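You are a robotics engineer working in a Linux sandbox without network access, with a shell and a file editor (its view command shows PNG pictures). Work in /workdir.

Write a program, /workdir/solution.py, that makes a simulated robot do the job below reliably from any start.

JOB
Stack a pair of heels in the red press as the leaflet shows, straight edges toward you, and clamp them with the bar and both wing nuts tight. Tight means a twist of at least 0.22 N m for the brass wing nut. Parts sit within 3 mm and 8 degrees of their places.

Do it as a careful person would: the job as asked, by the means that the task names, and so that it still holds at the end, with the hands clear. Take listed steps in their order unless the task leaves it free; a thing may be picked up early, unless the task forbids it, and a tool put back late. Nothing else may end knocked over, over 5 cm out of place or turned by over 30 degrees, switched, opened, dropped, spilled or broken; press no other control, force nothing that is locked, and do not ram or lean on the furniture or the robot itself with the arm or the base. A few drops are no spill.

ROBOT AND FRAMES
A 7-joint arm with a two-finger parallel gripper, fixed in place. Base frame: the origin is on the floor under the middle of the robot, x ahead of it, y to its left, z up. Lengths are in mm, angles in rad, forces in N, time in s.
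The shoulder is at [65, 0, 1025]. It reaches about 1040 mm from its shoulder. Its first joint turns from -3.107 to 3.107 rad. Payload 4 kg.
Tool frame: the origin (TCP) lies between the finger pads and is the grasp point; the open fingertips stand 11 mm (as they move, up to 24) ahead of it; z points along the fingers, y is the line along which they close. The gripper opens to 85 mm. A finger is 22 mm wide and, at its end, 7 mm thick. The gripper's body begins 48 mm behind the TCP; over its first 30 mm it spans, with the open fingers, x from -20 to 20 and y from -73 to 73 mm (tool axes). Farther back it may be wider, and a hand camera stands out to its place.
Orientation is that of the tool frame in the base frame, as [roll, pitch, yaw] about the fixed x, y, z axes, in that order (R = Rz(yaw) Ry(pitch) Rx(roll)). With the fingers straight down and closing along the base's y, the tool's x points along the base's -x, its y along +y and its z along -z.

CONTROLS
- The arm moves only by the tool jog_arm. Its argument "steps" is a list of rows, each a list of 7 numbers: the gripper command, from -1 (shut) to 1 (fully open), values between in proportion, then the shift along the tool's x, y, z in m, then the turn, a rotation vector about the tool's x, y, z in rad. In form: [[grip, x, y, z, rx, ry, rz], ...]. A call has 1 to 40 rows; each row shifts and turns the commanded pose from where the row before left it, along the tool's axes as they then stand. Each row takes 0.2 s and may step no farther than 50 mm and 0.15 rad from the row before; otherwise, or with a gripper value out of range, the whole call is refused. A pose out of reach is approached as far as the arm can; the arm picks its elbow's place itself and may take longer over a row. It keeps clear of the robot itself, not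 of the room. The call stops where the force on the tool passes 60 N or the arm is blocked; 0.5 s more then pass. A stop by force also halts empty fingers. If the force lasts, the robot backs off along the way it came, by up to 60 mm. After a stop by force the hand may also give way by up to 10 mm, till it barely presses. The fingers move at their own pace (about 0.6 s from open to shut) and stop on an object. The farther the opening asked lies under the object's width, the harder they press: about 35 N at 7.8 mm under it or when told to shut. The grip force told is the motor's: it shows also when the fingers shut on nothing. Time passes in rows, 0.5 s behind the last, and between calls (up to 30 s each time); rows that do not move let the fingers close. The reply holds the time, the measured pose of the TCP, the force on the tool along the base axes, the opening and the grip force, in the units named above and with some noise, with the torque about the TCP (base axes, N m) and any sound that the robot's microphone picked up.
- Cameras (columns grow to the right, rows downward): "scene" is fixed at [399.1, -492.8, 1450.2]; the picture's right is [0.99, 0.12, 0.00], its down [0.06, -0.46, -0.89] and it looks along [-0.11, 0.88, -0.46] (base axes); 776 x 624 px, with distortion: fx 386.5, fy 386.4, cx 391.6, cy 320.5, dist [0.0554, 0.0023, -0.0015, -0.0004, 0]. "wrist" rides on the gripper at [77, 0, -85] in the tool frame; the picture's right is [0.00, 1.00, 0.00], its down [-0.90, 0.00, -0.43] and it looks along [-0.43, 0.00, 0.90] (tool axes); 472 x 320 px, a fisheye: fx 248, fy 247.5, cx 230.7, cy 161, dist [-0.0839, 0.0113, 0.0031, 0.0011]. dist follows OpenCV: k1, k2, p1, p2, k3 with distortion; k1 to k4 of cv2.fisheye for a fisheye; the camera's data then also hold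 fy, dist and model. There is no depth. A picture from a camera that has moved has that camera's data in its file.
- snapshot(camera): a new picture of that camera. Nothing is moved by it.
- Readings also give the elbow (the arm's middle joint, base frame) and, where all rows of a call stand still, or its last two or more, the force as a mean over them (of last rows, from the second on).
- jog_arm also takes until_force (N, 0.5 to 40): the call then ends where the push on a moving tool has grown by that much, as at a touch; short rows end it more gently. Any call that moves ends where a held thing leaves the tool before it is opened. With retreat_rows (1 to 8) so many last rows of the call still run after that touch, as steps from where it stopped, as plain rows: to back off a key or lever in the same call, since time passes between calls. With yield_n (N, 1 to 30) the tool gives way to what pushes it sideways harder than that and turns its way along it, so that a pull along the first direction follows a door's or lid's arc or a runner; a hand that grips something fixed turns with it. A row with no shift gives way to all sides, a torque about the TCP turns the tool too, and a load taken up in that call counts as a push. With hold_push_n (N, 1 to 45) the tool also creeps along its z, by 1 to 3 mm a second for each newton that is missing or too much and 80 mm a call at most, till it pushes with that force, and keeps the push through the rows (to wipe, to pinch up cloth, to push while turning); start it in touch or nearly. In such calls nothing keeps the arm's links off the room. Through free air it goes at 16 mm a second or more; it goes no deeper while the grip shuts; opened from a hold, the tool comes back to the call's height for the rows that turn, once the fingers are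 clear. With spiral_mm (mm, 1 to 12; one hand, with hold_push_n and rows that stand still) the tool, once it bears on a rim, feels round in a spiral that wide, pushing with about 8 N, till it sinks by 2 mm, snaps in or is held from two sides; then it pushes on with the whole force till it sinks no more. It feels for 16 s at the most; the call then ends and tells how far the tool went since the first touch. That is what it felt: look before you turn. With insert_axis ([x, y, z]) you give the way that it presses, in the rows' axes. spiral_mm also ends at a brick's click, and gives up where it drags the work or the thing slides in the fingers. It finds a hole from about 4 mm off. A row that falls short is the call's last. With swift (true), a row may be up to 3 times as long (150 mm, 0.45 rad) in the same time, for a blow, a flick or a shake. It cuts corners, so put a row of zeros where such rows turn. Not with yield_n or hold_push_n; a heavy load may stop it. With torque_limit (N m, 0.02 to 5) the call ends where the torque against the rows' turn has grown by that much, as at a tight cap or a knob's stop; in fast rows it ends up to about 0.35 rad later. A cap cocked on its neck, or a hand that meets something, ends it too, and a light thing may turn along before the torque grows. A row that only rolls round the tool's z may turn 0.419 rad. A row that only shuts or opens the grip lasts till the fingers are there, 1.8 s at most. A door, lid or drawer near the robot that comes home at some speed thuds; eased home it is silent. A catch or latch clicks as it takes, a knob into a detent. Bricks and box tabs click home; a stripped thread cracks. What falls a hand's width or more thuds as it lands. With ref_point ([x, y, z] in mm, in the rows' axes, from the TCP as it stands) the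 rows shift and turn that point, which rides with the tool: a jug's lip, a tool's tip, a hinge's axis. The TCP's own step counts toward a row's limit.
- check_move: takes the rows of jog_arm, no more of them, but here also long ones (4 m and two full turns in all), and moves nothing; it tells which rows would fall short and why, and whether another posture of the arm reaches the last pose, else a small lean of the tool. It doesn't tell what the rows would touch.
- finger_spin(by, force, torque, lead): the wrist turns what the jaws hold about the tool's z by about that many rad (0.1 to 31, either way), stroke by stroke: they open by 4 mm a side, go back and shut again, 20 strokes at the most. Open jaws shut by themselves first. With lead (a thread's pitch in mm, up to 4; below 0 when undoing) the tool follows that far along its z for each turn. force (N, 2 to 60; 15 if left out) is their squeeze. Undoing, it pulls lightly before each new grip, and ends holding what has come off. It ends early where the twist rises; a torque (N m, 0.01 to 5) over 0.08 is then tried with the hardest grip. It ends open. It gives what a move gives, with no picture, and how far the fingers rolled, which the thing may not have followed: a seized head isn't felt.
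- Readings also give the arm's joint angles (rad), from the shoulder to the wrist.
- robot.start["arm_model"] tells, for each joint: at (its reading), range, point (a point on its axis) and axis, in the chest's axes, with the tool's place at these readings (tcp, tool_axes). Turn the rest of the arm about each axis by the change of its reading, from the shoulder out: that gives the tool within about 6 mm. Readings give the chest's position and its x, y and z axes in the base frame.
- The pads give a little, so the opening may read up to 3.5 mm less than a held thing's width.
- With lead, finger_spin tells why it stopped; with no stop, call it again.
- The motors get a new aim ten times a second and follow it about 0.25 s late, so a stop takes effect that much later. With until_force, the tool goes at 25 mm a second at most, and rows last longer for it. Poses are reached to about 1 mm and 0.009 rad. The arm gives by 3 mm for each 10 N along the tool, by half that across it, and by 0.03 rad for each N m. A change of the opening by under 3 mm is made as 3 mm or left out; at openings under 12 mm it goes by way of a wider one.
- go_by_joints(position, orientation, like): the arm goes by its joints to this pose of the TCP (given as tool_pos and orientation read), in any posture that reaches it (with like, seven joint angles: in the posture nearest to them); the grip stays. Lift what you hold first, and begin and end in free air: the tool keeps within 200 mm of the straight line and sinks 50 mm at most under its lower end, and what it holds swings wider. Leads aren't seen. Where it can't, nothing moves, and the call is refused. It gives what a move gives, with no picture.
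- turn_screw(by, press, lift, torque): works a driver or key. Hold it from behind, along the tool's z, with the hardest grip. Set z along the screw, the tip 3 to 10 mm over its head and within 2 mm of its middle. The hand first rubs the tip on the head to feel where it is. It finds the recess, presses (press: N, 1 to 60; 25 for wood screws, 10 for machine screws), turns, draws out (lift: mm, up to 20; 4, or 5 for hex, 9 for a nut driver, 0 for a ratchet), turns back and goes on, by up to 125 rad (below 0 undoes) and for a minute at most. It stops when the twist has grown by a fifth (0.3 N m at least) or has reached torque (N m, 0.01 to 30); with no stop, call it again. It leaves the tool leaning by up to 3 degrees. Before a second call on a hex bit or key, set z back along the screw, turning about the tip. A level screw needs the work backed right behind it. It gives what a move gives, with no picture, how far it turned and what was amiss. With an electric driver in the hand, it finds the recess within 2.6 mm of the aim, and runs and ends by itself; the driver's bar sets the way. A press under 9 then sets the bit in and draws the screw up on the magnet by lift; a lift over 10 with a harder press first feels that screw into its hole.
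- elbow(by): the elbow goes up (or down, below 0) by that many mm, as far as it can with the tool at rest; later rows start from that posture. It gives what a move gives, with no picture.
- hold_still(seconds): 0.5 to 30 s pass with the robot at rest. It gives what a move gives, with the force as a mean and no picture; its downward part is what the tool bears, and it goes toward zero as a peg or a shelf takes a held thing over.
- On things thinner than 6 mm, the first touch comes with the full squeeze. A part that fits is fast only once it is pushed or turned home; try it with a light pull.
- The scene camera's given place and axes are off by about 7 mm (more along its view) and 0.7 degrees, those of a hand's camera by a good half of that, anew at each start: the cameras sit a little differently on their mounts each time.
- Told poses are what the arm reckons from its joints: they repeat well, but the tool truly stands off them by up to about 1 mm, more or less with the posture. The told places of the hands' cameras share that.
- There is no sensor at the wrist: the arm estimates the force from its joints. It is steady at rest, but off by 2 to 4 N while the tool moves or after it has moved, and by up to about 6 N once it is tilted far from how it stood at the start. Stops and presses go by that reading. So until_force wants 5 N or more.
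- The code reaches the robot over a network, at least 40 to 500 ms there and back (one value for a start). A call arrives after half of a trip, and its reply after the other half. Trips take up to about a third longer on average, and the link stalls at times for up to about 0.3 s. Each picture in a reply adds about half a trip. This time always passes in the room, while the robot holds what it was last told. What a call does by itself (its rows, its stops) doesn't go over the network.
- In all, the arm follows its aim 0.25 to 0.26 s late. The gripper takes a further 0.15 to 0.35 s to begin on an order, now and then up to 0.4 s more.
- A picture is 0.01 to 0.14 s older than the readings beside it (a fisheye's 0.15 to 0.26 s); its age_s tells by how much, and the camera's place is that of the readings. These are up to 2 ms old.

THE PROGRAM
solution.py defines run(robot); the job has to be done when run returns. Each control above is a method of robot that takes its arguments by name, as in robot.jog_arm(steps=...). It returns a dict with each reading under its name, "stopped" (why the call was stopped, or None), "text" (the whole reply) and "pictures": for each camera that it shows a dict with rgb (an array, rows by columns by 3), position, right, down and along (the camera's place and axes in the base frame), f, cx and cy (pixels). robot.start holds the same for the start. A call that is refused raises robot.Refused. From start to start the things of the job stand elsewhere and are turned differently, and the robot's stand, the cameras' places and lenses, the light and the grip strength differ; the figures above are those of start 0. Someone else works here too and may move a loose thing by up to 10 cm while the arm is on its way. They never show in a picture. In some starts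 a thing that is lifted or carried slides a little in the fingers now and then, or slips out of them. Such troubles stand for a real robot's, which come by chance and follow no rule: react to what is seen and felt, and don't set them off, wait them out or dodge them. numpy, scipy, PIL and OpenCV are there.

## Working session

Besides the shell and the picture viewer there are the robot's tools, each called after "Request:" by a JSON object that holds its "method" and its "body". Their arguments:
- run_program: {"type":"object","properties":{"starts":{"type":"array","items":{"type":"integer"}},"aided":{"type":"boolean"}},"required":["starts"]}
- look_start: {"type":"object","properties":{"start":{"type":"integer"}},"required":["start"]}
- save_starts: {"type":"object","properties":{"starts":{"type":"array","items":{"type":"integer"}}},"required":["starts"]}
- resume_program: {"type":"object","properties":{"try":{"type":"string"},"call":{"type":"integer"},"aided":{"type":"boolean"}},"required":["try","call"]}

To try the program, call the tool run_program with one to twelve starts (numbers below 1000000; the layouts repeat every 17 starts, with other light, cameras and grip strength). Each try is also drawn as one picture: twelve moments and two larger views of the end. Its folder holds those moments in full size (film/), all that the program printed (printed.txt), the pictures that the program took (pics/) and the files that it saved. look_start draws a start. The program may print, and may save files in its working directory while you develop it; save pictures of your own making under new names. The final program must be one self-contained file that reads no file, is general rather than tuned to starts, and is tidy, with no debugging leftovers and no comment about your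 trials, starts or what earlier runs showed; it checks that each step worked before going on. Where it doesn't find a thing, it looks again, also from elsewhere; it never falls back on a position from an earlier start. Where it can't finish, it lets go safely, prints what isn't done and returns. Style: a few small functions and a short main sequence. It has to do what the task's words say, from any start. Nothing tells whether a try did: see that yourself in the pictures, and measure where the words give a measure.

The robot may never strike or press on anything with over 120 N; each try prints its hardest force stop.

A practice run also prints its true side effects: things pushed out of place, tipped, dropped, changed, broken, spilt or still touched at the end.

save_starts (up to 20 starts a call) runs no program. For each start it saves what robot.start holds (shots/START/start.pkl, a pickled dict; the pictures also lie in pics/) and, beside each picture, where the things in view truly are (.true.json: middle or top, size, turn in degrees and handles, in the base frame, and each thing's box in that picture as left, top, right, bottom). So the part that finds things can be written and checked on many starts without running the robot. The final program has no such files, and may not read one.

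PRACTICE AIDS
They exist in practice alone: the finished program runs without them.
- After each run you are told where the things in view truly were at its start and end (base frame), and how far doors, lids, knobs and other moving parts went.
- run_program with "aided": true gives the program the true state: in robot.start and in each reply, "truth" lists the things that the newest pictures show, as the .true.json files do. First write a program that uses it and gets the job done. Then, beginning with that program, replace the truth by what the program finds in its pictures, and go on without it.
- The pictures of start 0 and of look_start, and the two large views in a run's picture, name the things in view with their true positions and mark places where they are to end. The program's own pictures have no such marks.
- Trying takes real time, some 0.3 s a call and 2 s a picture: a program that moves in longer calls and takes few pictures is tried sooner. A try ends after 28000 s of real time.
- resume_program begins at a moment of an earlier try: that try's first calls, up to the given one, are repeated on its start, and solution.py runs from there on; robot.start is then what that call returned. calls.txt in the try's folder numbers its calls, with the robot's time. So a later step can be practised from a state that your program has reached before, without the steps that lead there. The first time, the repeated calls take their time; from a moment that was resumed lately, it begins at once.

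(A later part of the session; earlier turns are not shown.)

Request:
{"method": "run_program", "body": {"starts": [9,11,15,1,5,8,14,4]}}

```text
start 9: the program ran to its end; ended at 1900 s after 1158 calls; force stops 0; side effects: none; picture: runs/037_start9/film.png
truly, at the start (base frame, mm): cream heel lift middle [378.0, 639.0, 744.0], turned 73.0 degrees; cream heel lift middle [524.0, 199.0, 744.0], turned -110.0 degrees; orange heel lift middle [467.0, 283.0, 744.0], turned 177.0 degrees; orange heel lift middle [256.0, 767.0, 744.0], turned 109.0 degrees; brown heel lift middle [201.0, 589.0, 744.0], turned -55.0 degrees; brown heel lift middle [620.0, 365.0, 744.0], turned 165.0 degrees; black top piece middle [584.0, 454.0, 744.0], turned 45.0 degrees; black top piece middle [188.0, 448.0, 744.0], turned -41.0 degrees; press bar middle [342.0, 410.0, 746.0], turned 143.0 degrees; brass wing nut middle [302.0, 587.0, 748.0], turned 6.0 degrees; brass wing nut middle [453.0, 521.0, 748.0], turned 105.0 degrees
truly, at the end (base frame, mm): cream heel lift middle [428.0, 450.0, 756.0], turned -45.0 degrees; cream heel lift middle [371.0, 505.0, 756.0], turned -45.0 degrees; orange heel lift middle [372.0, 505.0, 764.0], turned -45.0 degrees; orange heel lift middle [426.0, 450.0, 764.0], turned -46.0 degrees; brown heel lift middle [370.0, 504.0, 772.0], turned -45.0 degrees; brown heel lift middle [427.0, 449.0, 772.0], turned -45.0 degrees; black top piece middle [426.0, 448.0, 780.0], turned -45.0 degrees; black top piece middle [370.0, 503.0, 780.0], turned -45.0 degrees; press bar middle [397.0, 476.0, 790.0], turned 135.0 degrees; brass wing nut middle [466.0, 408.0, 806.0], turned -14.0 degrees; brass wing nut middle [330.0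, 544.0, 806.0], turned 12.0 degrees; heel leaflet middle [606.0, 667.0, 873.0], turned -45.0 degrees
 turned 0.0 41.4 0.03/17 0.07/17 -0.01/17 0.02/17 -0.08/17 -0.11/17 0.00/17 0.14/17 -0.09/17 0.07/17 -0.09/17 0.09/17
start_nut (1,): the arm did not get there (out of reach)
  call 418
nudge nut [-154.23   12.42    8.49   90.31   -1.43   53.39] [-145.91  -27.7    26.44  180.      0.     -0.04] [-145.87   27.3    2
start_nut (1,): the nut part is not in the fingers
  call 471
not workable nut [-155.78   47.15   12.09  119.75   -0.63   50.36]
not workable nut [-156.06   47.17   12.    118.87   -1.52   50.75]
not workable nut [-155.65   47.36   12.05  119.1     0.06   50.39]
not workable nut [-155.75   47.02   12.03  119.13   -1.24   50.24]
start_nut (1,): the nut part is not in the fingers
  call 576
not there nut
start_nut (1,): no nut part was found that can be taken
  call 704
start_nut (1,): no nut part was found that can be taken
  call 848
not there nut
 turned 0.0 41.3 0.03/17 0.05/17 0.27/17 0.23/17 0.10/17 0.21/17 0.09/17 0.20/17 0.17/17 0.16/17 0.11/17
 turned 14.89 41.3 0.17/17 0.07/17 0.04/17 0.14/17 0.19/17 0.19/17 0.12/17 0.10/16 0.17/16 0.62/16 0.67/16 0.90/16 1.02/17 0.83/17
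 turned 15.37 40.6 0.48/16 0.65/16 0.55/16 0.52/16 0.49/16 0.46/16 0.73/16 0.75/16 0.74/16 0.89/17 0.91/17 1.05/17 1.03/17 0.95/17
Done: both heels are stacked and clamped.

start 11: the program ran to its end; ended at 1534 s after 920 calls; force stops 0; side effects: none; picture: runs/037_start11/film.png
truly, at the start (base frame, mm): cream heel lift middle [254.0, 713.0, 744.0], turned -106.0 degrees; cream heel lift middle [446.0, 181.0, 744.0], turned 146.0 degrees; orange heel lift middle [516.0, 307.0, 744.0], turned 53.0 degrees; orange heel lift middle [69.0, 602.0, 744.0], turned 3.0 degrees; brown heel lift middle [149.0, 487.0, 744.0], turned 48.0 degrees; brown heel lift middle [554.0, 213.0, 744.0], turned 55.0 degrees; black top piece middle [512.0, 456.0, 744.0], turned 54.0 degrees; black top piece middle [102.0, 757.0, 744.0], turned -36.0 degrees; press bar middle [310.0, 312.0, 746.0], turned 126.0 degrees; brass wing nut middle [226.0, 612.0, 748.0], turned -172.0 degrees; brass wing nut middle [357.0, 547.0, 748.0], turned -3.0 degrees
truly, at the end (base frame, mm): cream heel lift middle [392.0, 415.0, 756.0], turned -45.0 degrees; cream heel lift middle [337.0, 471.0, 756.0], turned -45.0 degrees; orange heel lift middle [392.0, 414.0, 764.0], turned -45.0 degrees; orange heel lift middle [337.0, 470.0, 764.0], turned -45.0 degrees; brown heel lift middle [336.0, 470.0, 772.0], turned -46.0 degrees; brown heel lift middle [392.0, 414.0, 772.0], turned -45.0 degrees; black top piece middle [335.0, 468.0, 780.0], turned -45.0 degrees; black top piece middle [391.0, 413.0, 780.0], turned -45.0 degrees; press bar middle [362.0, 441.0, 790.0], turned -45.0 degrees; brass wing nut middle [431.0, 373.0, 806.0], turned -69.0 degrees; brass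 wing nut middle [295.0, 508.0, 806.0], turned -136.0 degrees; heel leaflet middle [556.0, 634.0, 873.0], turned -45.0 degrees
stack ('brown', -1): the arm did not get there (stopped in row 17: the held thing left the tool; the commanded pose is now the measured one)
  call 165
start_nut (-1,): the arm did not get there (stopped in row 22: the held thing left the tool; the commanded pose is now the measured one)
  call 360
not workable nut [-85.99  79.77   6.23  89.98  20.55  41.93]
 turned 0.0 30.8 0.04/17 0.11/17 0.15/17 0.14/17 0.18/17 0.11/17 0.10/17 0.12/17 -0.01/17 0.13/17 -0.02/17 0.09/17
start_nut (1,): no nut part was found that can be taken
  call 648
not there nut
 turned 0.0 30.8 0.14/17 0.11/17 0.14/17 0.17/17 0.05/17 -0.06/17 0.12/17 0.03/17 0.20/16 0.15/16 0.11/16 -0.08/16
 turned 15.13 30.9 0.06/17 0.10/17 0.03/17 0.11/17 0.05/17 0.08/17 0.06/17 0.13/17 0.09/17 0.08/17 0.21/17 0.10/17 0.00/16 0.13/16
 turned 16.93 30.4 0.33/17 0.30/16 0.19/16 0.51/16 0.62/16 0.64/16 0.60/16 0.78/16 0.57/16 0.78/16 0.84/17 0.69/17 0.90/17 0.82/17
Done: both heels are stacked and clamped.

start 15: the program ran to its end; ended at 1470 s after 775 calls; force stops 0; side effects: none; picture: runs/037_start15/film.png
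truly, at the start (base frame, mm): cream heel lift middle [324.0, 635.0, 744.0], turned -155.0 degrees; cream heel lift middle [463.0, 201.0, 744.0], turned -143.0 degrees; orange heel lift middle [510.0, 314.0, 744.0], turned -103.0 degrees; orange heel lift middle [230.0, 593.0, 744.0], turned -31.0 degrees; brown heel lift middle [273.0, 717.0, 744.0], turned 96.0 degrees; brown heel lift middle [524.0, 469.0, 744.0], turned -29.0 degrees; black top piece middle [613.0, 369.0, 744.0], turned 174.0 degrees; black top piece middle [361.0, 788.0, 744.0], turned -144.0 degrees; press bar middle [311.0, 351.0, 746.0], turned -28.0 degrees; brass wing nut middle [294.0, 490.0, 748.0], turned 144.0 degrees; brass wing nut middle [567.0, 255.0, 748.0], turned 88.0 degrees; red lasting pin middle [-4.0, 771.0, 764.0], turned -45.0 degrees; red lasting pin middle [-26.0, 794.0, 764.0], turned -45.0 degrees; red lasting pin middle [21.0, 796.0, 764.0], turned -45.0 degrees; red lasting pin middle [-2.0, 819.0, 764.0], turned -45.0 degrees; red lasting pin middle [-49.0, 817.0, 764.0], turned -45.0 degrees
truly, at the end (base frame, mm): cream heel lift middle [427.0, 450.0, 756.0], turned -45.0 degrees; cream heel lift middle [373.0, 505.0, 756.0], turned -45.0 degrees; orange heel lift middle [372.0, 504.0, 764.0], turned -45.0 degrees; orange heel lift middle [427.0, 450.0, 764.0], turned -45.0 degrees; brown heel lift middle [426.0, 449.0, 772.0], turned -45.0 degrees; brown heel lift middle [371.0, 505.0, 772.0], turned -45.0 degrees; black top piece middle [371.0, 504.0, 780.0], turned -45.0 degrees; black top piece middle [426.0, 448.0, 780.0], turned -45.0 degrees; press bar middle [398.0, 476.0, 790.0], turned -45.0 degrees; brass wing nut middle [466.0, 408.0, 806.0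], turned -42.0 degrees; brass wing nut middle [330.0, 544.0, 806.0], turned 30.0 degrees; heel leaflet middle [597.0, 631.0, 873.0], turned -42.0 degrees
stack ('cream', -1): the arm did not get there (stopped in row 14: the held thing left the tool; the commanded pose is now the measured one)
  call 58
stack ('bar', -1): the arm did not get there (stopped in row 14: the held thing left the tool; the commanded pose is now the measured one)
  call 323
 turned 0.0 35.2 0.13/17 0.05/17 0.08/17 0.15/17 0.12/17 0.05/17 0.15/17 0.10/17 0.13/17 0.07/17 0.11/17 0.14/16
not workable nut [ -84.83  -74.78    7.98   90.77   22.42 -173.26]
nudge nut [ -84.83  -74.78    7.98   90.77   22.42 -173.26] [-118.84  -64.44   26.2   180.      0.     90.  ] [-63.84 -64.44  26.2
nudge nut [ -44.07  -73.15    8.5    90.74    5.23 -174.09] [-78.8  -62.8   26.28 180.     0.    90.  ] [-23.8  -62.8   26.28]
not workable nut [ -5.3  -76.75   8.35  90.69  22.62 166.69]
nudge nut [ -5.3  -76.75   8.35  90.69  22.62 166.69] [-34.29 -66.63  26.2  180.     0.    90.  ] [ 20.71 -66.64  26.2 ]
nudge nut [ 37.13 -80.83   9.62  92.84  22.39 157.28] [ 50.71 -48.67  38.31 180.     0.   157.5 ] [ 29.66 -99.48  38.31]
 turned 0.0 34.6 0.18/17 0.15/17 0.16/17 0.16/17 0.15/17 0.18/17 0.14/17 0.11/17 0.12/17 0.20/17 0.24/17 0.06/17
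 turned 13.57 34.1 0.09/17 0.19/17 0.19/17 0.21/17 0.21/17 0.28/17 0.07/17 0.22/17 0.27/17 -0.04/17 0.13/16 0.37/16 0.91/17 1.00/1
 turned 15.85 35.1 0.61/16 0.46/16 0.54/16 0.58/16 0.80/16 0.66/16 0.54/16 0.66/16 0.68/16 0.74/16 0.89/16 0.86/16 1.05/17 0.91/17
Done: both heels are stacked and clamped.

start 1: the program ran to its end; ended at 1177 s after 694 calls; force stops 0; side effects: none; picture: runs/037_start1/film.png
truly, at the start (base frame, mm): cream heel lift middle [280.0, 457.0, 744.0], turned 15.0 degrees; cream heel lift middle [501.0, 158.0, 744.0], turned -153.0 degrees; orange heel lift middle [359.0, 328.0, 744.0], turned 46.0 degrees; orange heel lift middle [193.0, 548.0, 744.0], turned 84.0 degrees; brown heel lift middle [185.0, 397.0, 744.0], turned -105.0 degrees; brown heel lift middle [733.0, 232.0, 744.0], turned 29.0 degrees; black top piece middle [641.0, 289.0, 744.0], turned 154.0 degrees; black top piece middle [538.0, 415.0, 744.0], turned -8.0 degrees; press bar middle [299.0, 262.0, 746.0], turned -48.0 degrees; brass wing nut middle [368.0, 534.0, 748.0], turned -127.0 degrees; brass wing nut middle [541.0, 261.0, 748.0], turned 142.0 degrees
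truly, at the end (base frame, mm): cream heel lift middle [408.0, 399.0, 756.0], turned -45.0 degrees; cream heel lift middle [463.0, 345.0, 756.0], turned -45.0 degrees; orange heel lift middle [408.0, 399.0, 764.0], turned -45.0 degrees; orange heel lift middle [462.0, 344.0, 764.0], turned -45.0 degrees; brown heel lift middle [407.0, 398.0, 772.0], turned -45.0 degrees; brown heel lift middle [462.0, 343.0, 772.0], turned -45.0 degrees; black top piece middle [461.0, 342.0, 780.0], turned -45.0 degrees; black top piece middle [406.0, 397.0, 780.0], turned -45.0 degrees; press bar middle [433.0, 370.0, 790.0], turned 135.0 degrees; brass wing nut middle [366.0, 438.0, 806.0], turned 17.0 degrees; brass wing nut middle [501.0, 302.0, 806.0], turned 158.0 degrees; heel leaflet middle [628.0, 566.0, 873.0], turned -46.0 degrees
stack ('black', 1): the arm did not get there (stopped in row 13: the held thing left the tool; the commanded pose is now the measured one)
  call 253
 turned 0.0 22.2 -0.07/17 -0.14/17 -0.17/16 -0.04/16 -0.23/16 -0.10/16 -0.09/16 -0.12/16 -0.20/16 -0.12/16 -0.06/16 -0.04/16
 turned 0.0 21.6 -0.03/17 -0.21/17 0.10/16 0.03/16 -0.01/16 0.17/16 -0.07/16 -0.10/16 -0.21/16 -0.15/16 -0.08/16 -0.01/16
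 turned 13.09 21.4 -0.13/17 -0.04/17 -0.01/17 -0.12/17 -0.20/17 -0.16/17 -0.06/16 0.07/16 0.32/17 0.47/17 0.59/17 0.66/18 0.66/19 
 turned 15.25 21.6 0.18/17 0.15/17 0.29/17 0.33/17 0.37/17 0.55/17 0.51/18 0.60/18 0.75/18 0.80/19 0.90/20 0.93/21 0.97/22 0.91/23
Done: both heels are stacked and clamped.

start 5: the program ran to its end; ended at 1254 s after 625 calls; force stops 0; side effects: none; picture: runs/037_start5/film.png
truly, at the start (base frame, mm): cream heel lift middle [166.0, 583.0, 744.0], turned 99.0 degrees; cream heel lift middle [610.0, 354.0, 744.0], turned 126.0 degrees; orange heel lift middle [344.0, 233.0, 744.0], turned -98.0 degrees; orange heel lift middle [82.0, 701.0, 744.0], turned -179.0 degrees; brown heel lift middle [25.0, 545.0, 744.0], turned -143.0 degrees; brown heel lift middle [420.0, 295.0, 744.0], turned 64.0 degrees; black top piece middle [471.0, 212.0, 744.0], turned -51.0 degrees; black top piece middle [213.0, 755.0, 744.0], turned -119.0 degrees; press bar middle [186.0, 383.0, 746.0], turned 146.0 degrees; brass wing nut middle [459.0, 409.0, 748.0], turned -108.0 degrees; brass wing nut middle [272.0, 617.0, 748.0], turned 146.0 degrees; red lasting pin middle [-110.0, 736.0, 764.0], turned -45.0 degrees; red lasting pin middle [-85.0, 761.0, 764.0], turned -45.0 degrees; red lasting pin middle [-132.0, 759.0, 764.0], turned -45.0 degrees; red lasting pin middle [-107.0, 783.0, 764.0], turned -45.0 degrees
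truly, at the end (base frame, mm): cream heel lift middle [321.0, 415.0, 756.0], turned -45.0 degrees; cream heel lift middle [266.0, 470.0, 756.0], turned -45.0 degrees; orange heel lift middle [265.0, 469.0, 764.0], turned -45.0 degrees; orange heel lift middle [321.0, 415.0, 764.0], turned -45.0 degrees; brown heel lift middle [265.0, 469.0, 772.0], turned -45.0 degrees; brown heel lift middle [320.0, 414.0, 772.0], turned -45.0 degrees; black top piece middle [265.0, 469.0, 780.0], turned -45.0 degrees; black top piece middle [320.0, 413.0, 780.0], turned -45.0 degrees; press bar middle [292.0, 441.0, 790.0], turned 135.0 degrees; brass wing nut middle [224.0, 508.0, 806.0], turned -140.0 degrees; brass wing nut middle [360.0, 373.0, 806.0], turned 130.0 degrees; heel leaflet middle [502.0, 623.0, 873.0], turned -45.0 degrees
not there brown
 turned 0.0 22.2 0.09/17 0.07/16 0.11/16 -0.09/16 -0.02/16 0.04/16 0.05/16 0.05/16 0.08/16 -0.05/16 0.01/16 -0.10/16
 turned 0.0 21.7 0.03/17 -0.11/16 0.02/16 0.06/16 0.08/16 0.04/16 0.17/16 0.12/16 0.14/16 0.01/16 0.02/16 -0.06/16
 turned 14.89 21.7 0.05/17 0.06/17 -0.05/17 0.07/17 0.07/17 0.03/17 -0.01/17 0.02/16 0.07/16 -0.04/16 0.07/16 0.08/16 -0.01/16 0.4
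 turned 15.97 21.7 0.31/16 0.54/16 0.51/17 0.63/17 0.46/17 0.52/17 0.61/17 0.73/17 0.72/17 0.64/17 0.73/18 0.88/18 0.83/18 0.84/19
Done: both heels are stacked and clamped.

start 8: the program ran to its end; ended at 1474 s after 794 calls; force stops 0; side effects: heel nut1 on the floor; picture: runs/037_start8/film.png
truly, at the start (base frame, mm): cream heel lift middle [571.0, 147.0, 744.0], turned -26.0 degrees; cream heel lift middle [411.0, -111.0, 744.0], turned -177.0 degrees; orange heel lift middle [310.0, -70.0, 744.0], turned 32.0 degrees; orange heel lift middle [576.0, 265.0, 744.0], turned 96.0 degrees; brown heel lift middle [369.0, 82.0, 744.0], turned -62.0 degrees; brown heel lift middle [443.0, -198.0, 744.0], turned -160.0 degrees; black top piece middle [523.0, -106.0, 744.0], turned -112.0 degrees; black top piece middle [442.0, 326.0, 744.0], turned 88.0 degrees; press bar middle [287.0, 267.0, 746.0], turned -90.0 degrees; brass wing nut middle [325.0, -1.0, 748.0], turned -169.0 degrees; brass wing nut middle [392.0, 174.0, 748.0], turned 48.0 degrees; red lasting pin middle [393.0, 598.0, 764.0], turned -90.0 degrees; red lasting pin middle [428.0, 598.0, 764.0], turned -90.0 degrees; red lasting pin middle [393.0, 630.0, 764.0], turned -90.0 degrees; red lasting pin middle [428.0, 630.0, 764.0], turned -90.0 degrees; red lasting pin middle [393.0, 662.0, 764.0], turned -90.0 degrees
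truly, at the end (base frame, mm): cream heel lift middle [471.0, 66.0, 756.0], turned -90.0 degrees; orange heel lift middle [470.0, 65.0, 764.0], turned -89.0 degrees; orange heel lift middle [469.0, 144.0, 764.0], turned -90.0 degrees; brown heel lift middle [470.0, 144.0, 772.0], turned -90.0 degrees; brown heel lift middle [469.0, 65.0, 772.0], turned -90.0 degrees; black top piece middle [469.0, 144.0, 780.0], turned -90.0 degrees; black top piece middle [469.0, 65.0, 780.0], turned -90.0 degrees; press bar middle [468.0, 106.0, 790.0], turned -90.0 degrees; brass wing nut middle [468.0, 201.0, 807.0], turned 31.0 degrees; heel leaflet middle [742.0, 105.0, 873.0], turned -90.0 degrees
stack ('cream', 1): the arm did not get there (stopped in row 8: the held thing left the tool; the commanded pose is now the measured one)
  call 76
not there nut
not workable nut [ 116.18 -142.29    7.44   88.46   10.28  -83.04]
start_nut (-1,): the arm did not get there (stopped in row 13: the held thing left the tool; the commanded pose is now the measured one)
  call 370
 turned 0.0 19.3 -0.05/17 0.04/17 -0.10/17 -0.12/16 0.03/16 0.08/16 0.07/16 -0.07/16 0.12/16 0.04/16 -0.04/16 -0.08/16
start_nut (1,): no nut part was found that can be taken
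  call 523
start_nut (1,): no nut part was found that can be taken
  call 561
start_nut (1,): no nut part was found that can be taken
  call 599
start_nut (1,): no nut part was found that can be taken
  call 637
start_nut (1,): no nut part was found that can be taken
  call 675
start_nut (1,): no nut part was found that can be taken
  call 713
start_nut (1,): no nut part was found that can be taken
  call 751
start_nut (1,): no nut part was found that can be taken
  call 789
Stopped, as a step failed again and again. Not done: [('start_nut', 1), ('run_down', 1), ('tighten', -1), ('tighten', 1)]

start 14: the program ran to its end; ended at 1127 s after 656 calls; force stops 0; side effects: none; picture: runs/037_start14/film.png
truly, at the start (base frame, mm): cream heel lift middle [212.0, 603.0, 744.0], turned 86.0 degrees; cream heel lift middle [613.0, 102.0, 744.0], turned -116.0 degrees; orange heel lift middle [498.0, 195.0, 744.0], turned 94.0 degrees; orange heel lift middle [250.0, 437.0, 744.0], turned 121.0 degrees; brown heel lift middle [421.0, 502.0, 744.0], turned -140.0 degrees; brown heel lift middle [644.0, 341.0, 744.0], turned -31.0 degrees; black top piece middle [697.0, 250.0, 744.0], turned -49.0 degrees; black top piece middle [351.0, 638.0, 744.0], turned -143.0 degrees; press bar middle [341.0, 278.0, 746.0], turned -45.0 degrees; brass wing nut middle [335.0, 370.0, 748.0], turned 101.0 degrees; brass wing nut middle [469.0, 115.0, 748.0], turned -51.0 degrees; heel leaflet middle [639.0, 565.0, 873.0], turned -45.0 degrees
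truly, at the end (base frame, mm): cream heel lift middle [463.0, 345.0, 756.0], turned -45.0 degrees; cream heel lift middle [407.0, 399.0, 756.0], turned -45.0 degrees; orange heel lift middle [407.0, 399.0, 764.0], turned -45.0 degrees; orange heel lift middle [462.0, 344.0, 764.0], turned -45.0 degrees; brown heel lift middle [407.0, 398.0, 772.0], turned -45.0 degrees; brown heel lift middle [461.0, 343.0, 772.0], turned -45.0 degrees; black top piece middle [406.0, 398.0, 780.0], turned -46.0 degrees; black top piece middle [461.0, 343.0, 780.0], turned -45.0 degrees; press bar middle [434.0, 369.0, 790.0], turned -45.0 degrees; brass wing nut middle [501.0, 302.0, 806.0], turned 135.0 degrees; brass wing nut middle [365.0, 438.0, 806.0], turned -152.0 degrees; heel leaflet middle [639.0, 565.0, 873.0], turned -45.0 degrees
 turned 0.0 35.7 0.13/17 0.10/17 0.13/17 0.11/17 0.10/16 0.06/16 0.18/16 -0.06/16 0.21/16 0.03/16 0.25/16 0.10/16
missed nut 11.96 [-74.   -67.15  27.83 180.   -31.51 -33.51]
nudge nut [-75.62 -78.07   8.6   90.09   8.28 146.49] [-99.33 -69.4   26.49 180.     0.    90.  ] [-44.33 -69.41  26.49]
 turned 0.0 36.2 0.02/17 0.10/17 0.21/17 -0.04/17 0.07/17 0.03/17 0.19/17 0.15/16 0.19/16 -0.03/16 0.10/16
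 turned 14.41 35.8 0.05/17 0.25/17 0.14/17 0.16/16 0.29/16 0.29/16 0.41/16 0.36/16 0.51/16 0.51/16 0.58/16 0.72/16 0.71/16 0.84/16
 turned 14.89 35.7 0.48/16 0.51/16 0.61/16 0.59/16 0.73/16 0.76/16 0.67/16 0.60/16 0.70/17 1.03/17 0.78/17 0.99/17 0.95/17 0.92/17
Done: both heels are stacked and clamped.

start 4: the program ran to its end; ended at 1531 s after 996 calls; force stops 0; side effects: none; picture: runs/037_start4/film.png
truly, at the start (base frame, mm): cream heel lift middle [380.0, 525.0, 744.0], turned 105.0 degrees; cream heel lift middle [523.0, 77.0, 744.0], turned 95.0 degrees; orange heel lift middle [445.0, 144.0, 744.0], turned -84.0 degrees; orange heel lift middle [330.0, 643.0, 744.0], turned 55.0 degrees; brown heel lift middle [184.0, 367.0, 744.0], turned -63.0 degrees; brown heel lift middle [686.0, 228.0, 744.0], turned -160.0 degrees; black top piece middle [546.0, 219.0, 744.0], turned -115.0 degrees; black top piece middle [228.0, 442.0, 744.0], turned 24.0 degrees; press bar middle [292.0, 230.0, 746.0], turned -48.0 degrees; brass wing nut middle [620.0, 187.0, 748.0], turned -95.0 degrees; brass wing nut middle [373.0, 271.0, 748.0], turned -39.0 degrees
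truly, at the end (base frame, mm): cream heel lift middle [371.0, 364.0, 756.0], turned -45.0 degrees; cream heel lift middle [427.0, 309.0, 756.0], turned -45.0 degrees; orange heel lift middle [372.0, 363.0, 764.0], turned -45.0 degrees; orange heel lift middle [427.0, 308.0, 764.0], turned -45.0 degrees; brown heel lift middle [371.0, 363.0, 772.0], turned -45.0 degrees; brown heel lift middle [427.0, 307.0, 772.0], turned -45.0 degrees; black top piece middle [371.0, 362.0, 780.0], turned -45.0 degrees; black top piece middle [425.0, 307.0, 780.0], turned -45.0 degrees; press bar middle [397.0, 335.0, 790.0], turned 135.0 degrees; brass wing nut middle [330.0, 402.0, 806.0], turned -151.0 degrees; brass wing nut middle [466.0, 267.0, 806.0], turned 120.0 degrees; heel leaflet middle [626.0, 507.0, 873.0], turned -45.0 degrees
start_nut (-1,): no nut part was found that can be taken
  call 414
not there nut
start_nut (-1,): no nut part was found that can be taken
  call 558
 turned 0.0 39.8 0.14/17 0.09/17 0.12/17 0.24/17 0.20/17 0.31/17 0.16/17 0.19/17 0.08/17 0.29/17 0.17/17 0.19/17
 turned 0.0 39.4 0.13/17 0.12/17 0.20/17 0.18/17 0.10/17 0.32/17 0.11/17 0.07/17 0.18/17 0.20/17 0.26/16 0.09/16
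 turned 14.17 40.0 0.08/17 0.10/17 0.13/17 0.07/17 0.06/17 0.08/17 0.11/17 0.19/17 0.16/17 0.09/17 0.08/16 0.32/16 0.76/16 1.01/16
 turned 14.89 39.6 0.63/16 0.64/16 0.71/16 0.76/16 0.74/16 0.64/16 0.59/16 0.83/16 0.91/16 0.83/16 0.86/16 0.97/16 0.93/17 0.80/17
Done: both heels are stacked and clamped.
```

```bash
cd /workdir/runs; f(){ awk "/KEEP step$2 /,/KEEP step$3 /" 037_start$1/notes.txt | grep -v -E "^ load|^ line_up" | cut -c1-150; }; echo ==4; f 4 9 10 | head -70; echo ==8; f 8 9 10; awk '$1>=355 && $1<=373' 037_start8/log.txt | cut -c1-230
```

```text
==4
KEEP step9 281 444.8
shift nut yaw 4.71 w 38 lean -0.3 [ 26.3  -61.96] [  90. -100.] -3.14
near nut 0.43 [ 0.01  0.16 -0.71 -0.07  2.13  4.25]
near nut 0.0 [-0.    0.27  0.    0.02 -0.    0.  ]
backing off
shift nut yaw 4.71 w 38 lean -0.3 [ 26.77 -61.39] [ 120. -100.] -3.14
near nut 0.46 [ 0.51  0.17 -0.51 -0.35 -1.68 -2.67]
near nut 0.0 [-0.    0.26 -0.   -0.02  0.    0.67]
backing off
shift nut yaw 4.71 w 38 lean -0.3 [ 26.84 -61.96] [ 120. -100.] -3.14
near nut 0.47 [ 0.43  0.19 -0.65 -0.1  -2.12 -2.75]
near nut 0.0 [-0.01  0.24  0.    0.03 -0.    2.05]
backing off
shift nut yaw 4.71 w 38 lean -0.3 [ 26.82 -61.81] [ 120. -100.] -3.14
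near nut 0.46 [-1.2   0.03 -0.31 -0.24  4.48  5.83]
near nut 0.0 [ 0.01  0.3   0.    0.15  0.   -1.61]
backing off
shift nut yaw 4.71 w 38 lean -0.3 [ 26.61 -62.08] [  90. -100.] -3.14
near nut 0.51 [-0.99  0.01 -0.21 -0.24  4.63  7.02]
near nut 0.0 [ 0.01  0.29  0.    0.1   0.   -1.16]
backing off
shift nut yaw 4.71 w 38 lean -0.3 [ 26.84 -62.16] [  90. -100.] -3.14
near nut 0.53 [ 1.7   0.1  -0.1  -0.54 -4.26 -5.51]
near nut 0.0 [-0.01  0.24  0.    0.11 -0.    2.09]
backing off
shift nut yaw 4.71 w 38 lean -0.3 [ 27.07 -61.99] [ 120. -100.] -3.14
near nut 0.48 [ 1.53  0.11 -0.3  -0.48 -5.26 -6.41]
near nut 0.0 [-0.01  0.22  0.    0.22 -0.01  3.1 ]
backing off
shift nut yaw 4.71 w 38 lean 0 [ 26.9  -61.96] [ 150. -100.] 2.09
near nut 0.58 [ 0.43  0.23  0.18  0.19 -1.74 -5.06]
near nut 0.46 [ 0.19  0.32 -1.08  0.17  4.85 22.53]
backing off
shift nut yaw 4.71 w 38 lean -0.3 [ 27.85 -61.11] [  30. -100.] -3.14
near nut 0.5 [ 0.36  0.21 -0.29  0.32  1.22  1.4 ]
near nut 0.0 [-0.    0.27  0.    0.01 -0.    0.16]
backing off
shift nut yaw 4.71 w 38 lean -0.3 [ 27.   -61.97] [ 120. -100.] -3.14
near nut 0.45 [ 1.38  0.13 -0.79 -0.37 -4.51 -5.63]
near nut 0.0 [-0.01  0.22  0.    0.16 -0.01  3.06]
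backing off
KEEP trouble414 414 599.4
nut -1 0.08 [-96.     0.07  44.1    0.     0.    91.61] 636.6
shift nut yaw 4.71 w 38 lean -0.3 [ 25.74 -62.58] [ 120. -100.] -3.14
near nut 0.45 [ 0.28  0.22 -0.35 -0.01 -0.5   0.47]
near nut 0.0 [-0.    0.27  0.    0.03 -0.    0.28]
backing off
shift nut yaw 4.71 w 38 lean -0.3 [ 26.75 -61.82] [ 120. -100.] -3.14
near nut 0.45 [ 1.03  0.15 -0.23 -0.43 -3.22 -4.58]
near nut 0.0 [-0.01  0.24  0.    0.08 -0.    2.02]
backing off
shift nut yaw 4.71 w 38 lean -0.3 [ 27.   -62.04] [ 120. -100.] -3.14
near nut 0.5 [ 1.26  0.14 -0.27 -0.4  -4.18 -5.37]
near nut 0.0 [-0.01  0.23  0.    0.15 -0.01  2.71]
backing off
shift nut yaw 4.71 w 38 lean -0.3 [ 26.93 -62.03] [ 120. -100.] -3.14
near nut 0.53 [-1.7  -0.18 -0.23  0.18  7.73 13.67]
near nut 0.01 [ 0.16  0.29 -0.14  0.17  0.29 -1.4 ]
backing off
shift nut yaw 4.71 w 38 lean -0.3 [ 26.84 -61.98] [  90. -100.] -3.14
near nut 0.43 [-0.88  0.04 -0.17 -0.22  3.45  4.81]
near nut 0.0 [ 0.    0.28  0.    0.01  0.   -0.23]
backing off
shift nut yaw 4.71 w 38 lean -0.3 [ 26.75 -62.11] [ 120. -100.] -3.14
near nut 0.49 [-0.08  0.14 -0.52 -0.23  1.74  2.73]
near nut 0.0 [-0.    0.26 -0.   -0.    0.    0.47]
backing off
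shift nut yaw 4.71 w 38 lean -0.3 [ 26.91 -61.92] [ 120. -100.] -3.14
near nut 0.47 [-0.39  0.1  -0.46 -0.23  2.68  3.63]
near nut 0.0 [-0.    0.26 -0.   -0.02  0.    0.49]
==8
KEEP step9 307 517.6
shift nut yaw 3.14 w 20 lean 0 [-68.66 -76.85] [-120. -100.] 1.05
near nut 0.83 [ 0.39  0.4  -0.23  0.15  0.28  1.11]
took nut level -1.5 gap 19.6 20 at [-76. -84.   9.  90.  -3. 138.] 533.4
not there nut
shift nut yaw 4.71 w 38 lean -0.3 [ 106.93 -142.89] [210. -30.] -2.62
not workable nut [ 116.18 -142.29    7.44   88.46   10.28  -83.04]
shift nut yaw 0 w 20 lean -0.3 [ 106.26 -143.55] [210. -30.] -1.57
near nut 0.93 [-0.06  0.21  0.08  0.15 -0.11  0.28]
took nut level -0.85 gap 19.6 20 at [ 116. -141.    9.   90.    1.  -79.] 631.9
KEEP trouble370 370 635.1
nut -1 0.1 [-96.    -0.02  48.19   0.     0.    82.87] 715.7
near nut 0.94 [-0.44  0.14 -0.44  1.08  0.5  -1.39]
near nut 0.83 [-0.03  0.15  0.33  0.19  0.41 -0.8 ]
took nut level 0.06 gap 38.0 38 at [  95. -134.    7.   90.  -20.  -56.] 733.4
stand [180.  40.] 0 [  0.24   0.46   1.86  20.96  -2.56 -81.52] 745.5
near nut 0.87 [ 0.16  0.33 -0.02  0.    0.    0.27]
took nut level -0.28 gap 16.7 17.0 at [183.  40.  -0.   0.   0. -86.] 768.1
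touch [-0.22  0.17  7.47  0.1  -0.47 -0.44] [0.778, 0.646, 0.475, 1.78, -0.374, 0.819, 1.452]
wound [  -0.17    0.13    5.28   -0.24   -0.71 -114.64] [-5.0, -0.9, 8.4] None
pulled 0.0 [-2.8, -0.3, 0.4] stopped in row 9: the force on the tool changed by
KEEP step10 450 791.4
356 611.0 complete<go jog n29 d[457.3, 134.3, 61.8] {} [322.7, -0.7, 871.1] F[0.3, -0.8, 0.6] T[-0.03, 0.28, -0.02] g48.1/0.0  []
357 612.0 look<_lk jog n2 d[0.0, 0.0, 0.0] {} [322.2, -0.7, 871.5] F[0.4, -0.7, 0.5] T[-0.02, 0.26, 0.08] g48.1/0.1  ['mean force: [0.26, -0.71, 0.46]']
359 620.0 complete<go jog n20 d[3.5, 1.9, -0.5] {} [326.0, -1.8, 871.6] F[-0.2, -0.5, 0.6] T[-0.03, 0.01, 0.15] g30.1/0.0  []
360 621.1 look<_lk jog n2 d[-0.0, 0.0, 0.0] {} [326.3, -1.9, 871.8] F[-0.3, -0.7, 0.6] T[-0.02, -0.01, 0.14] g30.1/0.1  ['mean force: [-0.34, -0.68, 0.59]']
362 623.9 complete<go jog n3 d[0.2, 0.3, -1.2] {} [327.4, -2.4, 873.2] F[0.0, -0.7, 0.8] T[-0.12, 0.06, -0.11] g30.1/0.1  []
363 624.9 complete<go jog n2 d[22.2, -0.0, 71.7] {} [327.0, -1.6, 797.9] F[-0.2, -0.5, 0.4] T[0.01, -0.1, 0.1] g30.1/0.0  []
364 625.9 look<_lk jog n2 d[-0.0, -0.0, 0.0] {} [327.3, -1.8, 798.4] F[0.0, -0.5, 0.5] T[-0.02, -0.05, 0.08] g30.1/0.1  ['mean force: [0.0, -0.51, 0.46]']
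366 627.1 complete<go jog n1 d[3.0, -0.1, 9.3] {} [327.4, -1.8, 788.0] F[0.2, -1.0, 0.9] T[0.12, -0.13, 0.02] g30.1/0.2  []
367 629.8 feel<take jog n12 d[10.0, 0.0, 32.5] {'until_force': 6} [327.2, -1.8, 765.8] F[-0.3, -1.8, 0.8] T[0.18, -0.07, -0.25] g30.1/0.1 stopped in row 10: the force on the tool changed by as much as was asked; the commanded po [
368 630.6 complete<go jog n1 d[-0.2, -0.1, -2.0] {} [327.4, -1.7, 767.9] F[-0.1, -1.1, -1.3] T[0.02, 0.01, -0.08] g30.1/0.1  []
369 631.9 grip<take jog n1 d[0.0, 0.0, 0.0] {} [327.4, -1.5, 767.9] F[0.0, -1.1, -1.4] T[0.02, 0.05, -0.07] g19.6/19.6  ['mean force: [0.0, -1.11, -1.17]']
370 635.1 complete<travel jog n28 d[108.7, -97.8, -33.8] {} [328.1, -1.2, 805.7] F[-0.9, -0.7, -0.3] T[-0.01, -0.11, 0.08] g0.0/16.0 stopped in row 13: the held thing left the tool; the commanded pose is now the measured on []
371 636.3 clear_hand<insist jog n3 d[-0.0, 0.0, 0.0] {} [328.0, -1.1, 805.8] F[-0.9, -0.6, -0.2] T[-0.02, -0.09, 0.09] g0.0/15.8  ['mean force: [-0.97, -0.63, -0.18]']
372 637.8 grip<clear_hand jog n1 d[-0.0, 0.0, 0.0] {} [328.0, -1.1, 805.8] F[-1.0, -0.7, -0.2] T[-0.03, -0.1, 0.11] g30.1/0.1  ['mean force: [-0.96, -0.64, -0.18]']
373 641.7 complete<go jog n16 d[73.5, -77.3, -161.1] {} [372.0, 90.2, 972.7] F[-1.8, -1.1, -1.7] T[0.31, -0.19, 0.02] g30.1/0.1  []
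```

```bash
cd /workdir/runs; f(){ awk "/KEEP step$2 /,/KEEP step$3 /" 037_start$1/notes.txt | grep -v -E "^ load|^ line_up" | cut -c1-130; }; echo ==9; f 9 11 12 | awk 'NR<=62'; echo ==11; f 11 11 12 | head -24
```

```text
==9
KEEP step11 405 669.9
shift nut yaw 3.14 w 20 lean 1.0 [-147.24   10.99] [-210.  -65.] 2.62
near nut 0.96 [0.03 0.16 0.29 1.18 0.06 4.54]
took nut level -1.06 gap 10.1 20 at [-154.   17.    9.   90.    2.   52.] 691.1
KEEP trouble418 418 701.0
nut 1 0.08 [ 95.97   0.12  45.66   0.     0.   106.87] 757.9
nudge nut [-154.23   12.42    8.49   90.31   -1.43   53.39] [-145.91  -27.7    26.44  180.      0.     -0.04] [-145.87   27.3    2
shift nut yaw 4.71 w 38 lean 0.3 [-148.99   43.32] [-180.  -30.] 0.52
near nut 0.89 [ 0.07  0.31 -0.42  4.29  1.12  5.58]
near nut 0.81 [-0.06 -0.18  0.5   0.68 -0.26  0.03]
took nut level -0.98 gap 25.2 38 at [-157.   49.    8.   90.  -23.   54.] 814.2
KEEP trouble471 471 815.8
nut 1 0.08 [ 95.97  -0.03  46.16   0.     0.   111.96] 856.1
shift nut yaw 4.71 w 38 lean 0.3 [-149.33   42.25] [-180.  -65.] 1.05
not workable nut [-155.78   47.15   12.09  119.75   -0.63   50.36]
shift nut yaw 4.71 w 38 lean 0.55 [-149.06   41.65] [-180.  -65.] 1.05
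near nut 0.47 [  1.12  -4.87  -0.62 -28.02 -10.25 -13.98]
near nut 0.4 [-1.16 -0.02 -0.39  0.72  3.74 27.5 ]
backing off
shift nut yaw 4.71 w 38 lean 0.3 [-149.96   43.12] [-180.  -65.] 1.05
not workable nut [-156.06   47.17   12.    118.87   -1.52   50.75]
shift nut yaw 4.71 w 38 lean 0.55 [-149.2    41.73] [-180.  -65.] 1.05
near nut 0.44 [  0.1   -4.04   0.21 -28.07  -6.38 -15.59]
near nut 0.39 [-0.31  0.22  0.34 -0.62  1.09 -2.02]
backing off
shift nut yaw 4.71 w 38 lean 0.3 [-149.27   42.11] [-180.  -30.] 0.52
not workable nut [-155.65   47.36   12.05  119.1     0.06   50.39]
shift nut yaw 4.71 w 38 lean 0.55 [-148.92   41.79] [-180.  -65.] 1.05
near nut 0.48 [  0.78  -4.84  -0.56 -28.89 -10.75 -14.36]
near nut 0.42 [-0.84  0.07 -0.07  0.72  3.56 27.98]
backing off
shift nut yaw 1.57 w 38 lean -0.3 [-150.25   42.89] [-180.  -30.] 0.52
near nut 0.34 [ -0.98  -4.38   2.64 -28.73  -4.88 -22.77]
shift nut yaw 4.71 w 38 lean 0.55 [-147.91   40.97] [-180.  -65.] 1.05
near nut 0.45 [  1.08  -4.83  -0.52 -28.24  -9.55 -12.96]
near nut 0.39 [-0.98  0.02 -0.29  0.63  3.38 26.69]
backing off
shift nut yaw 4.71 w 38 lean 0.3 [-149.88   43.  ] [-180.  -65.] 1.05
not workable nut [-155.75   47.02   12.03  119.13   -1.24   50.24]
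shift nut yaw 4.71 w 38 lean 0.55 [-148.97   41.51] [-180.  -65.] 1.05
near nut 0.48 [  0.62  -4.15   0.2  -28.45   5.71  15.13]
near nut 0.42 [ 0.47  0.08  0.26 -0.79 -1.35  2.3 ]
took nut level -1.15 gap 25.9 38 at [-157.   49.    9.   91.  -21.   47.] 991.1
KEEP trouble576 576 992.4
nut 1 0.1 [95.95 -0.04 51.5   0.    0.   89.38] 1032.5
near nut 0.51 [ -1.34  -1.54   1.13 -17.98   2.26 -18.06]
near nut 0.42 [ 1.28  0.22  0.64 -1.76 -6.89 15.42]
backing off
near nut 0.49 [ -1.82  -1.48   1.15 -19.08   2.14 -18.29]
near nut 0.38 [ 1.25  0.22  0.78 -1.97 -6.49 14.5 ]
backing off
near nut 0.5 [  1.02  -1.66   0.9  -16.25  -1.91  18.88]
near nut 0.38 [ -0.97   0.17   1.03  -1.47   5.   -12.05]
backing off
shift nut yaw 4.71 w 38 lean 0 [-143.94   46.84] [-180.  -65.] 1.05
near nut 0.32 [  0.8   -3.96   0.9  -28.3   -9.41 -14.84]
near nut 0.5 [ -1.69  -1.58   0.56 -16.37   3.43 -16.35]
near nut 0.39 [ 1.63  0.37  1.12 -2.1  -7.73 16.55]
backing off
near nut 0.46 [  0.52  -2.71   2.08 -26.82  -0.3   -8.35]
near nut 0.37 [-0.55  0.09  0.11 -0.31 -3.81  7.79]
backing off
==11
KEEP step11 533 925.6
nut 1 0.05 [95.98 -0.03 50.06  0.    0.   88.79] 934.2
shift nut yaw 4.71 w 38 lean 0 [ -90.55 -120.41] [ -90. -135.] -0.52
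near nut 0.33 [ -0.04  -3.29   1.45 -29.38   0.01  -0.28]
near nut 0.46 [ -1.57  -1.86   0.66 -16.89   3.62 -14.96]
near nut 0.3 [ 0.9   0.22  0.57 -2.47 -6.16 18.13]
backing off
shift nut yaw 4.71 w 38 lean 0 [ -90.62 -120.8 ] [ -90. -135.] -1.05
near nut 0.34 [  0.31  -3.18   1.58 -28.92   0.85   0.56]
near nut 0.49 [  1.2   -1.62   1.21 -16.96  -2.07  16.35]
near nut 0.38 [ -1.94   0.38   0.64  -1.6    8.01 -16.69]
backing off
near nut 0.47 [  1.36  -2.13   0.68 -18.37  -2.89  11.13]
near nut 0.35 [ -1.23   0.31   1.82  -1.92   3.28 -15.61]
backing off
near nut 0.49 [  1.38  -2.61   1.12 -26.14  -0.26  16.34]
near nut 0.41 [ -2.33   0.45   0.76  -1.71   9.03 -17.18]
backing off
near nut 0.43 [  0.99  -3.64   1.45 -26.39  -0.61  11.48]
near nut 0.34 [ -1.66   0.41   0.83  -1.61   8.52 -17.82]
backing off
near nut 0.46 [  0.76  -2.02   0.56 -15.9   -3.16   9.16]
near nut 0.34 [ -1.31   0.33   0.82  -1.62   8.87 -18.08]
backing off
```

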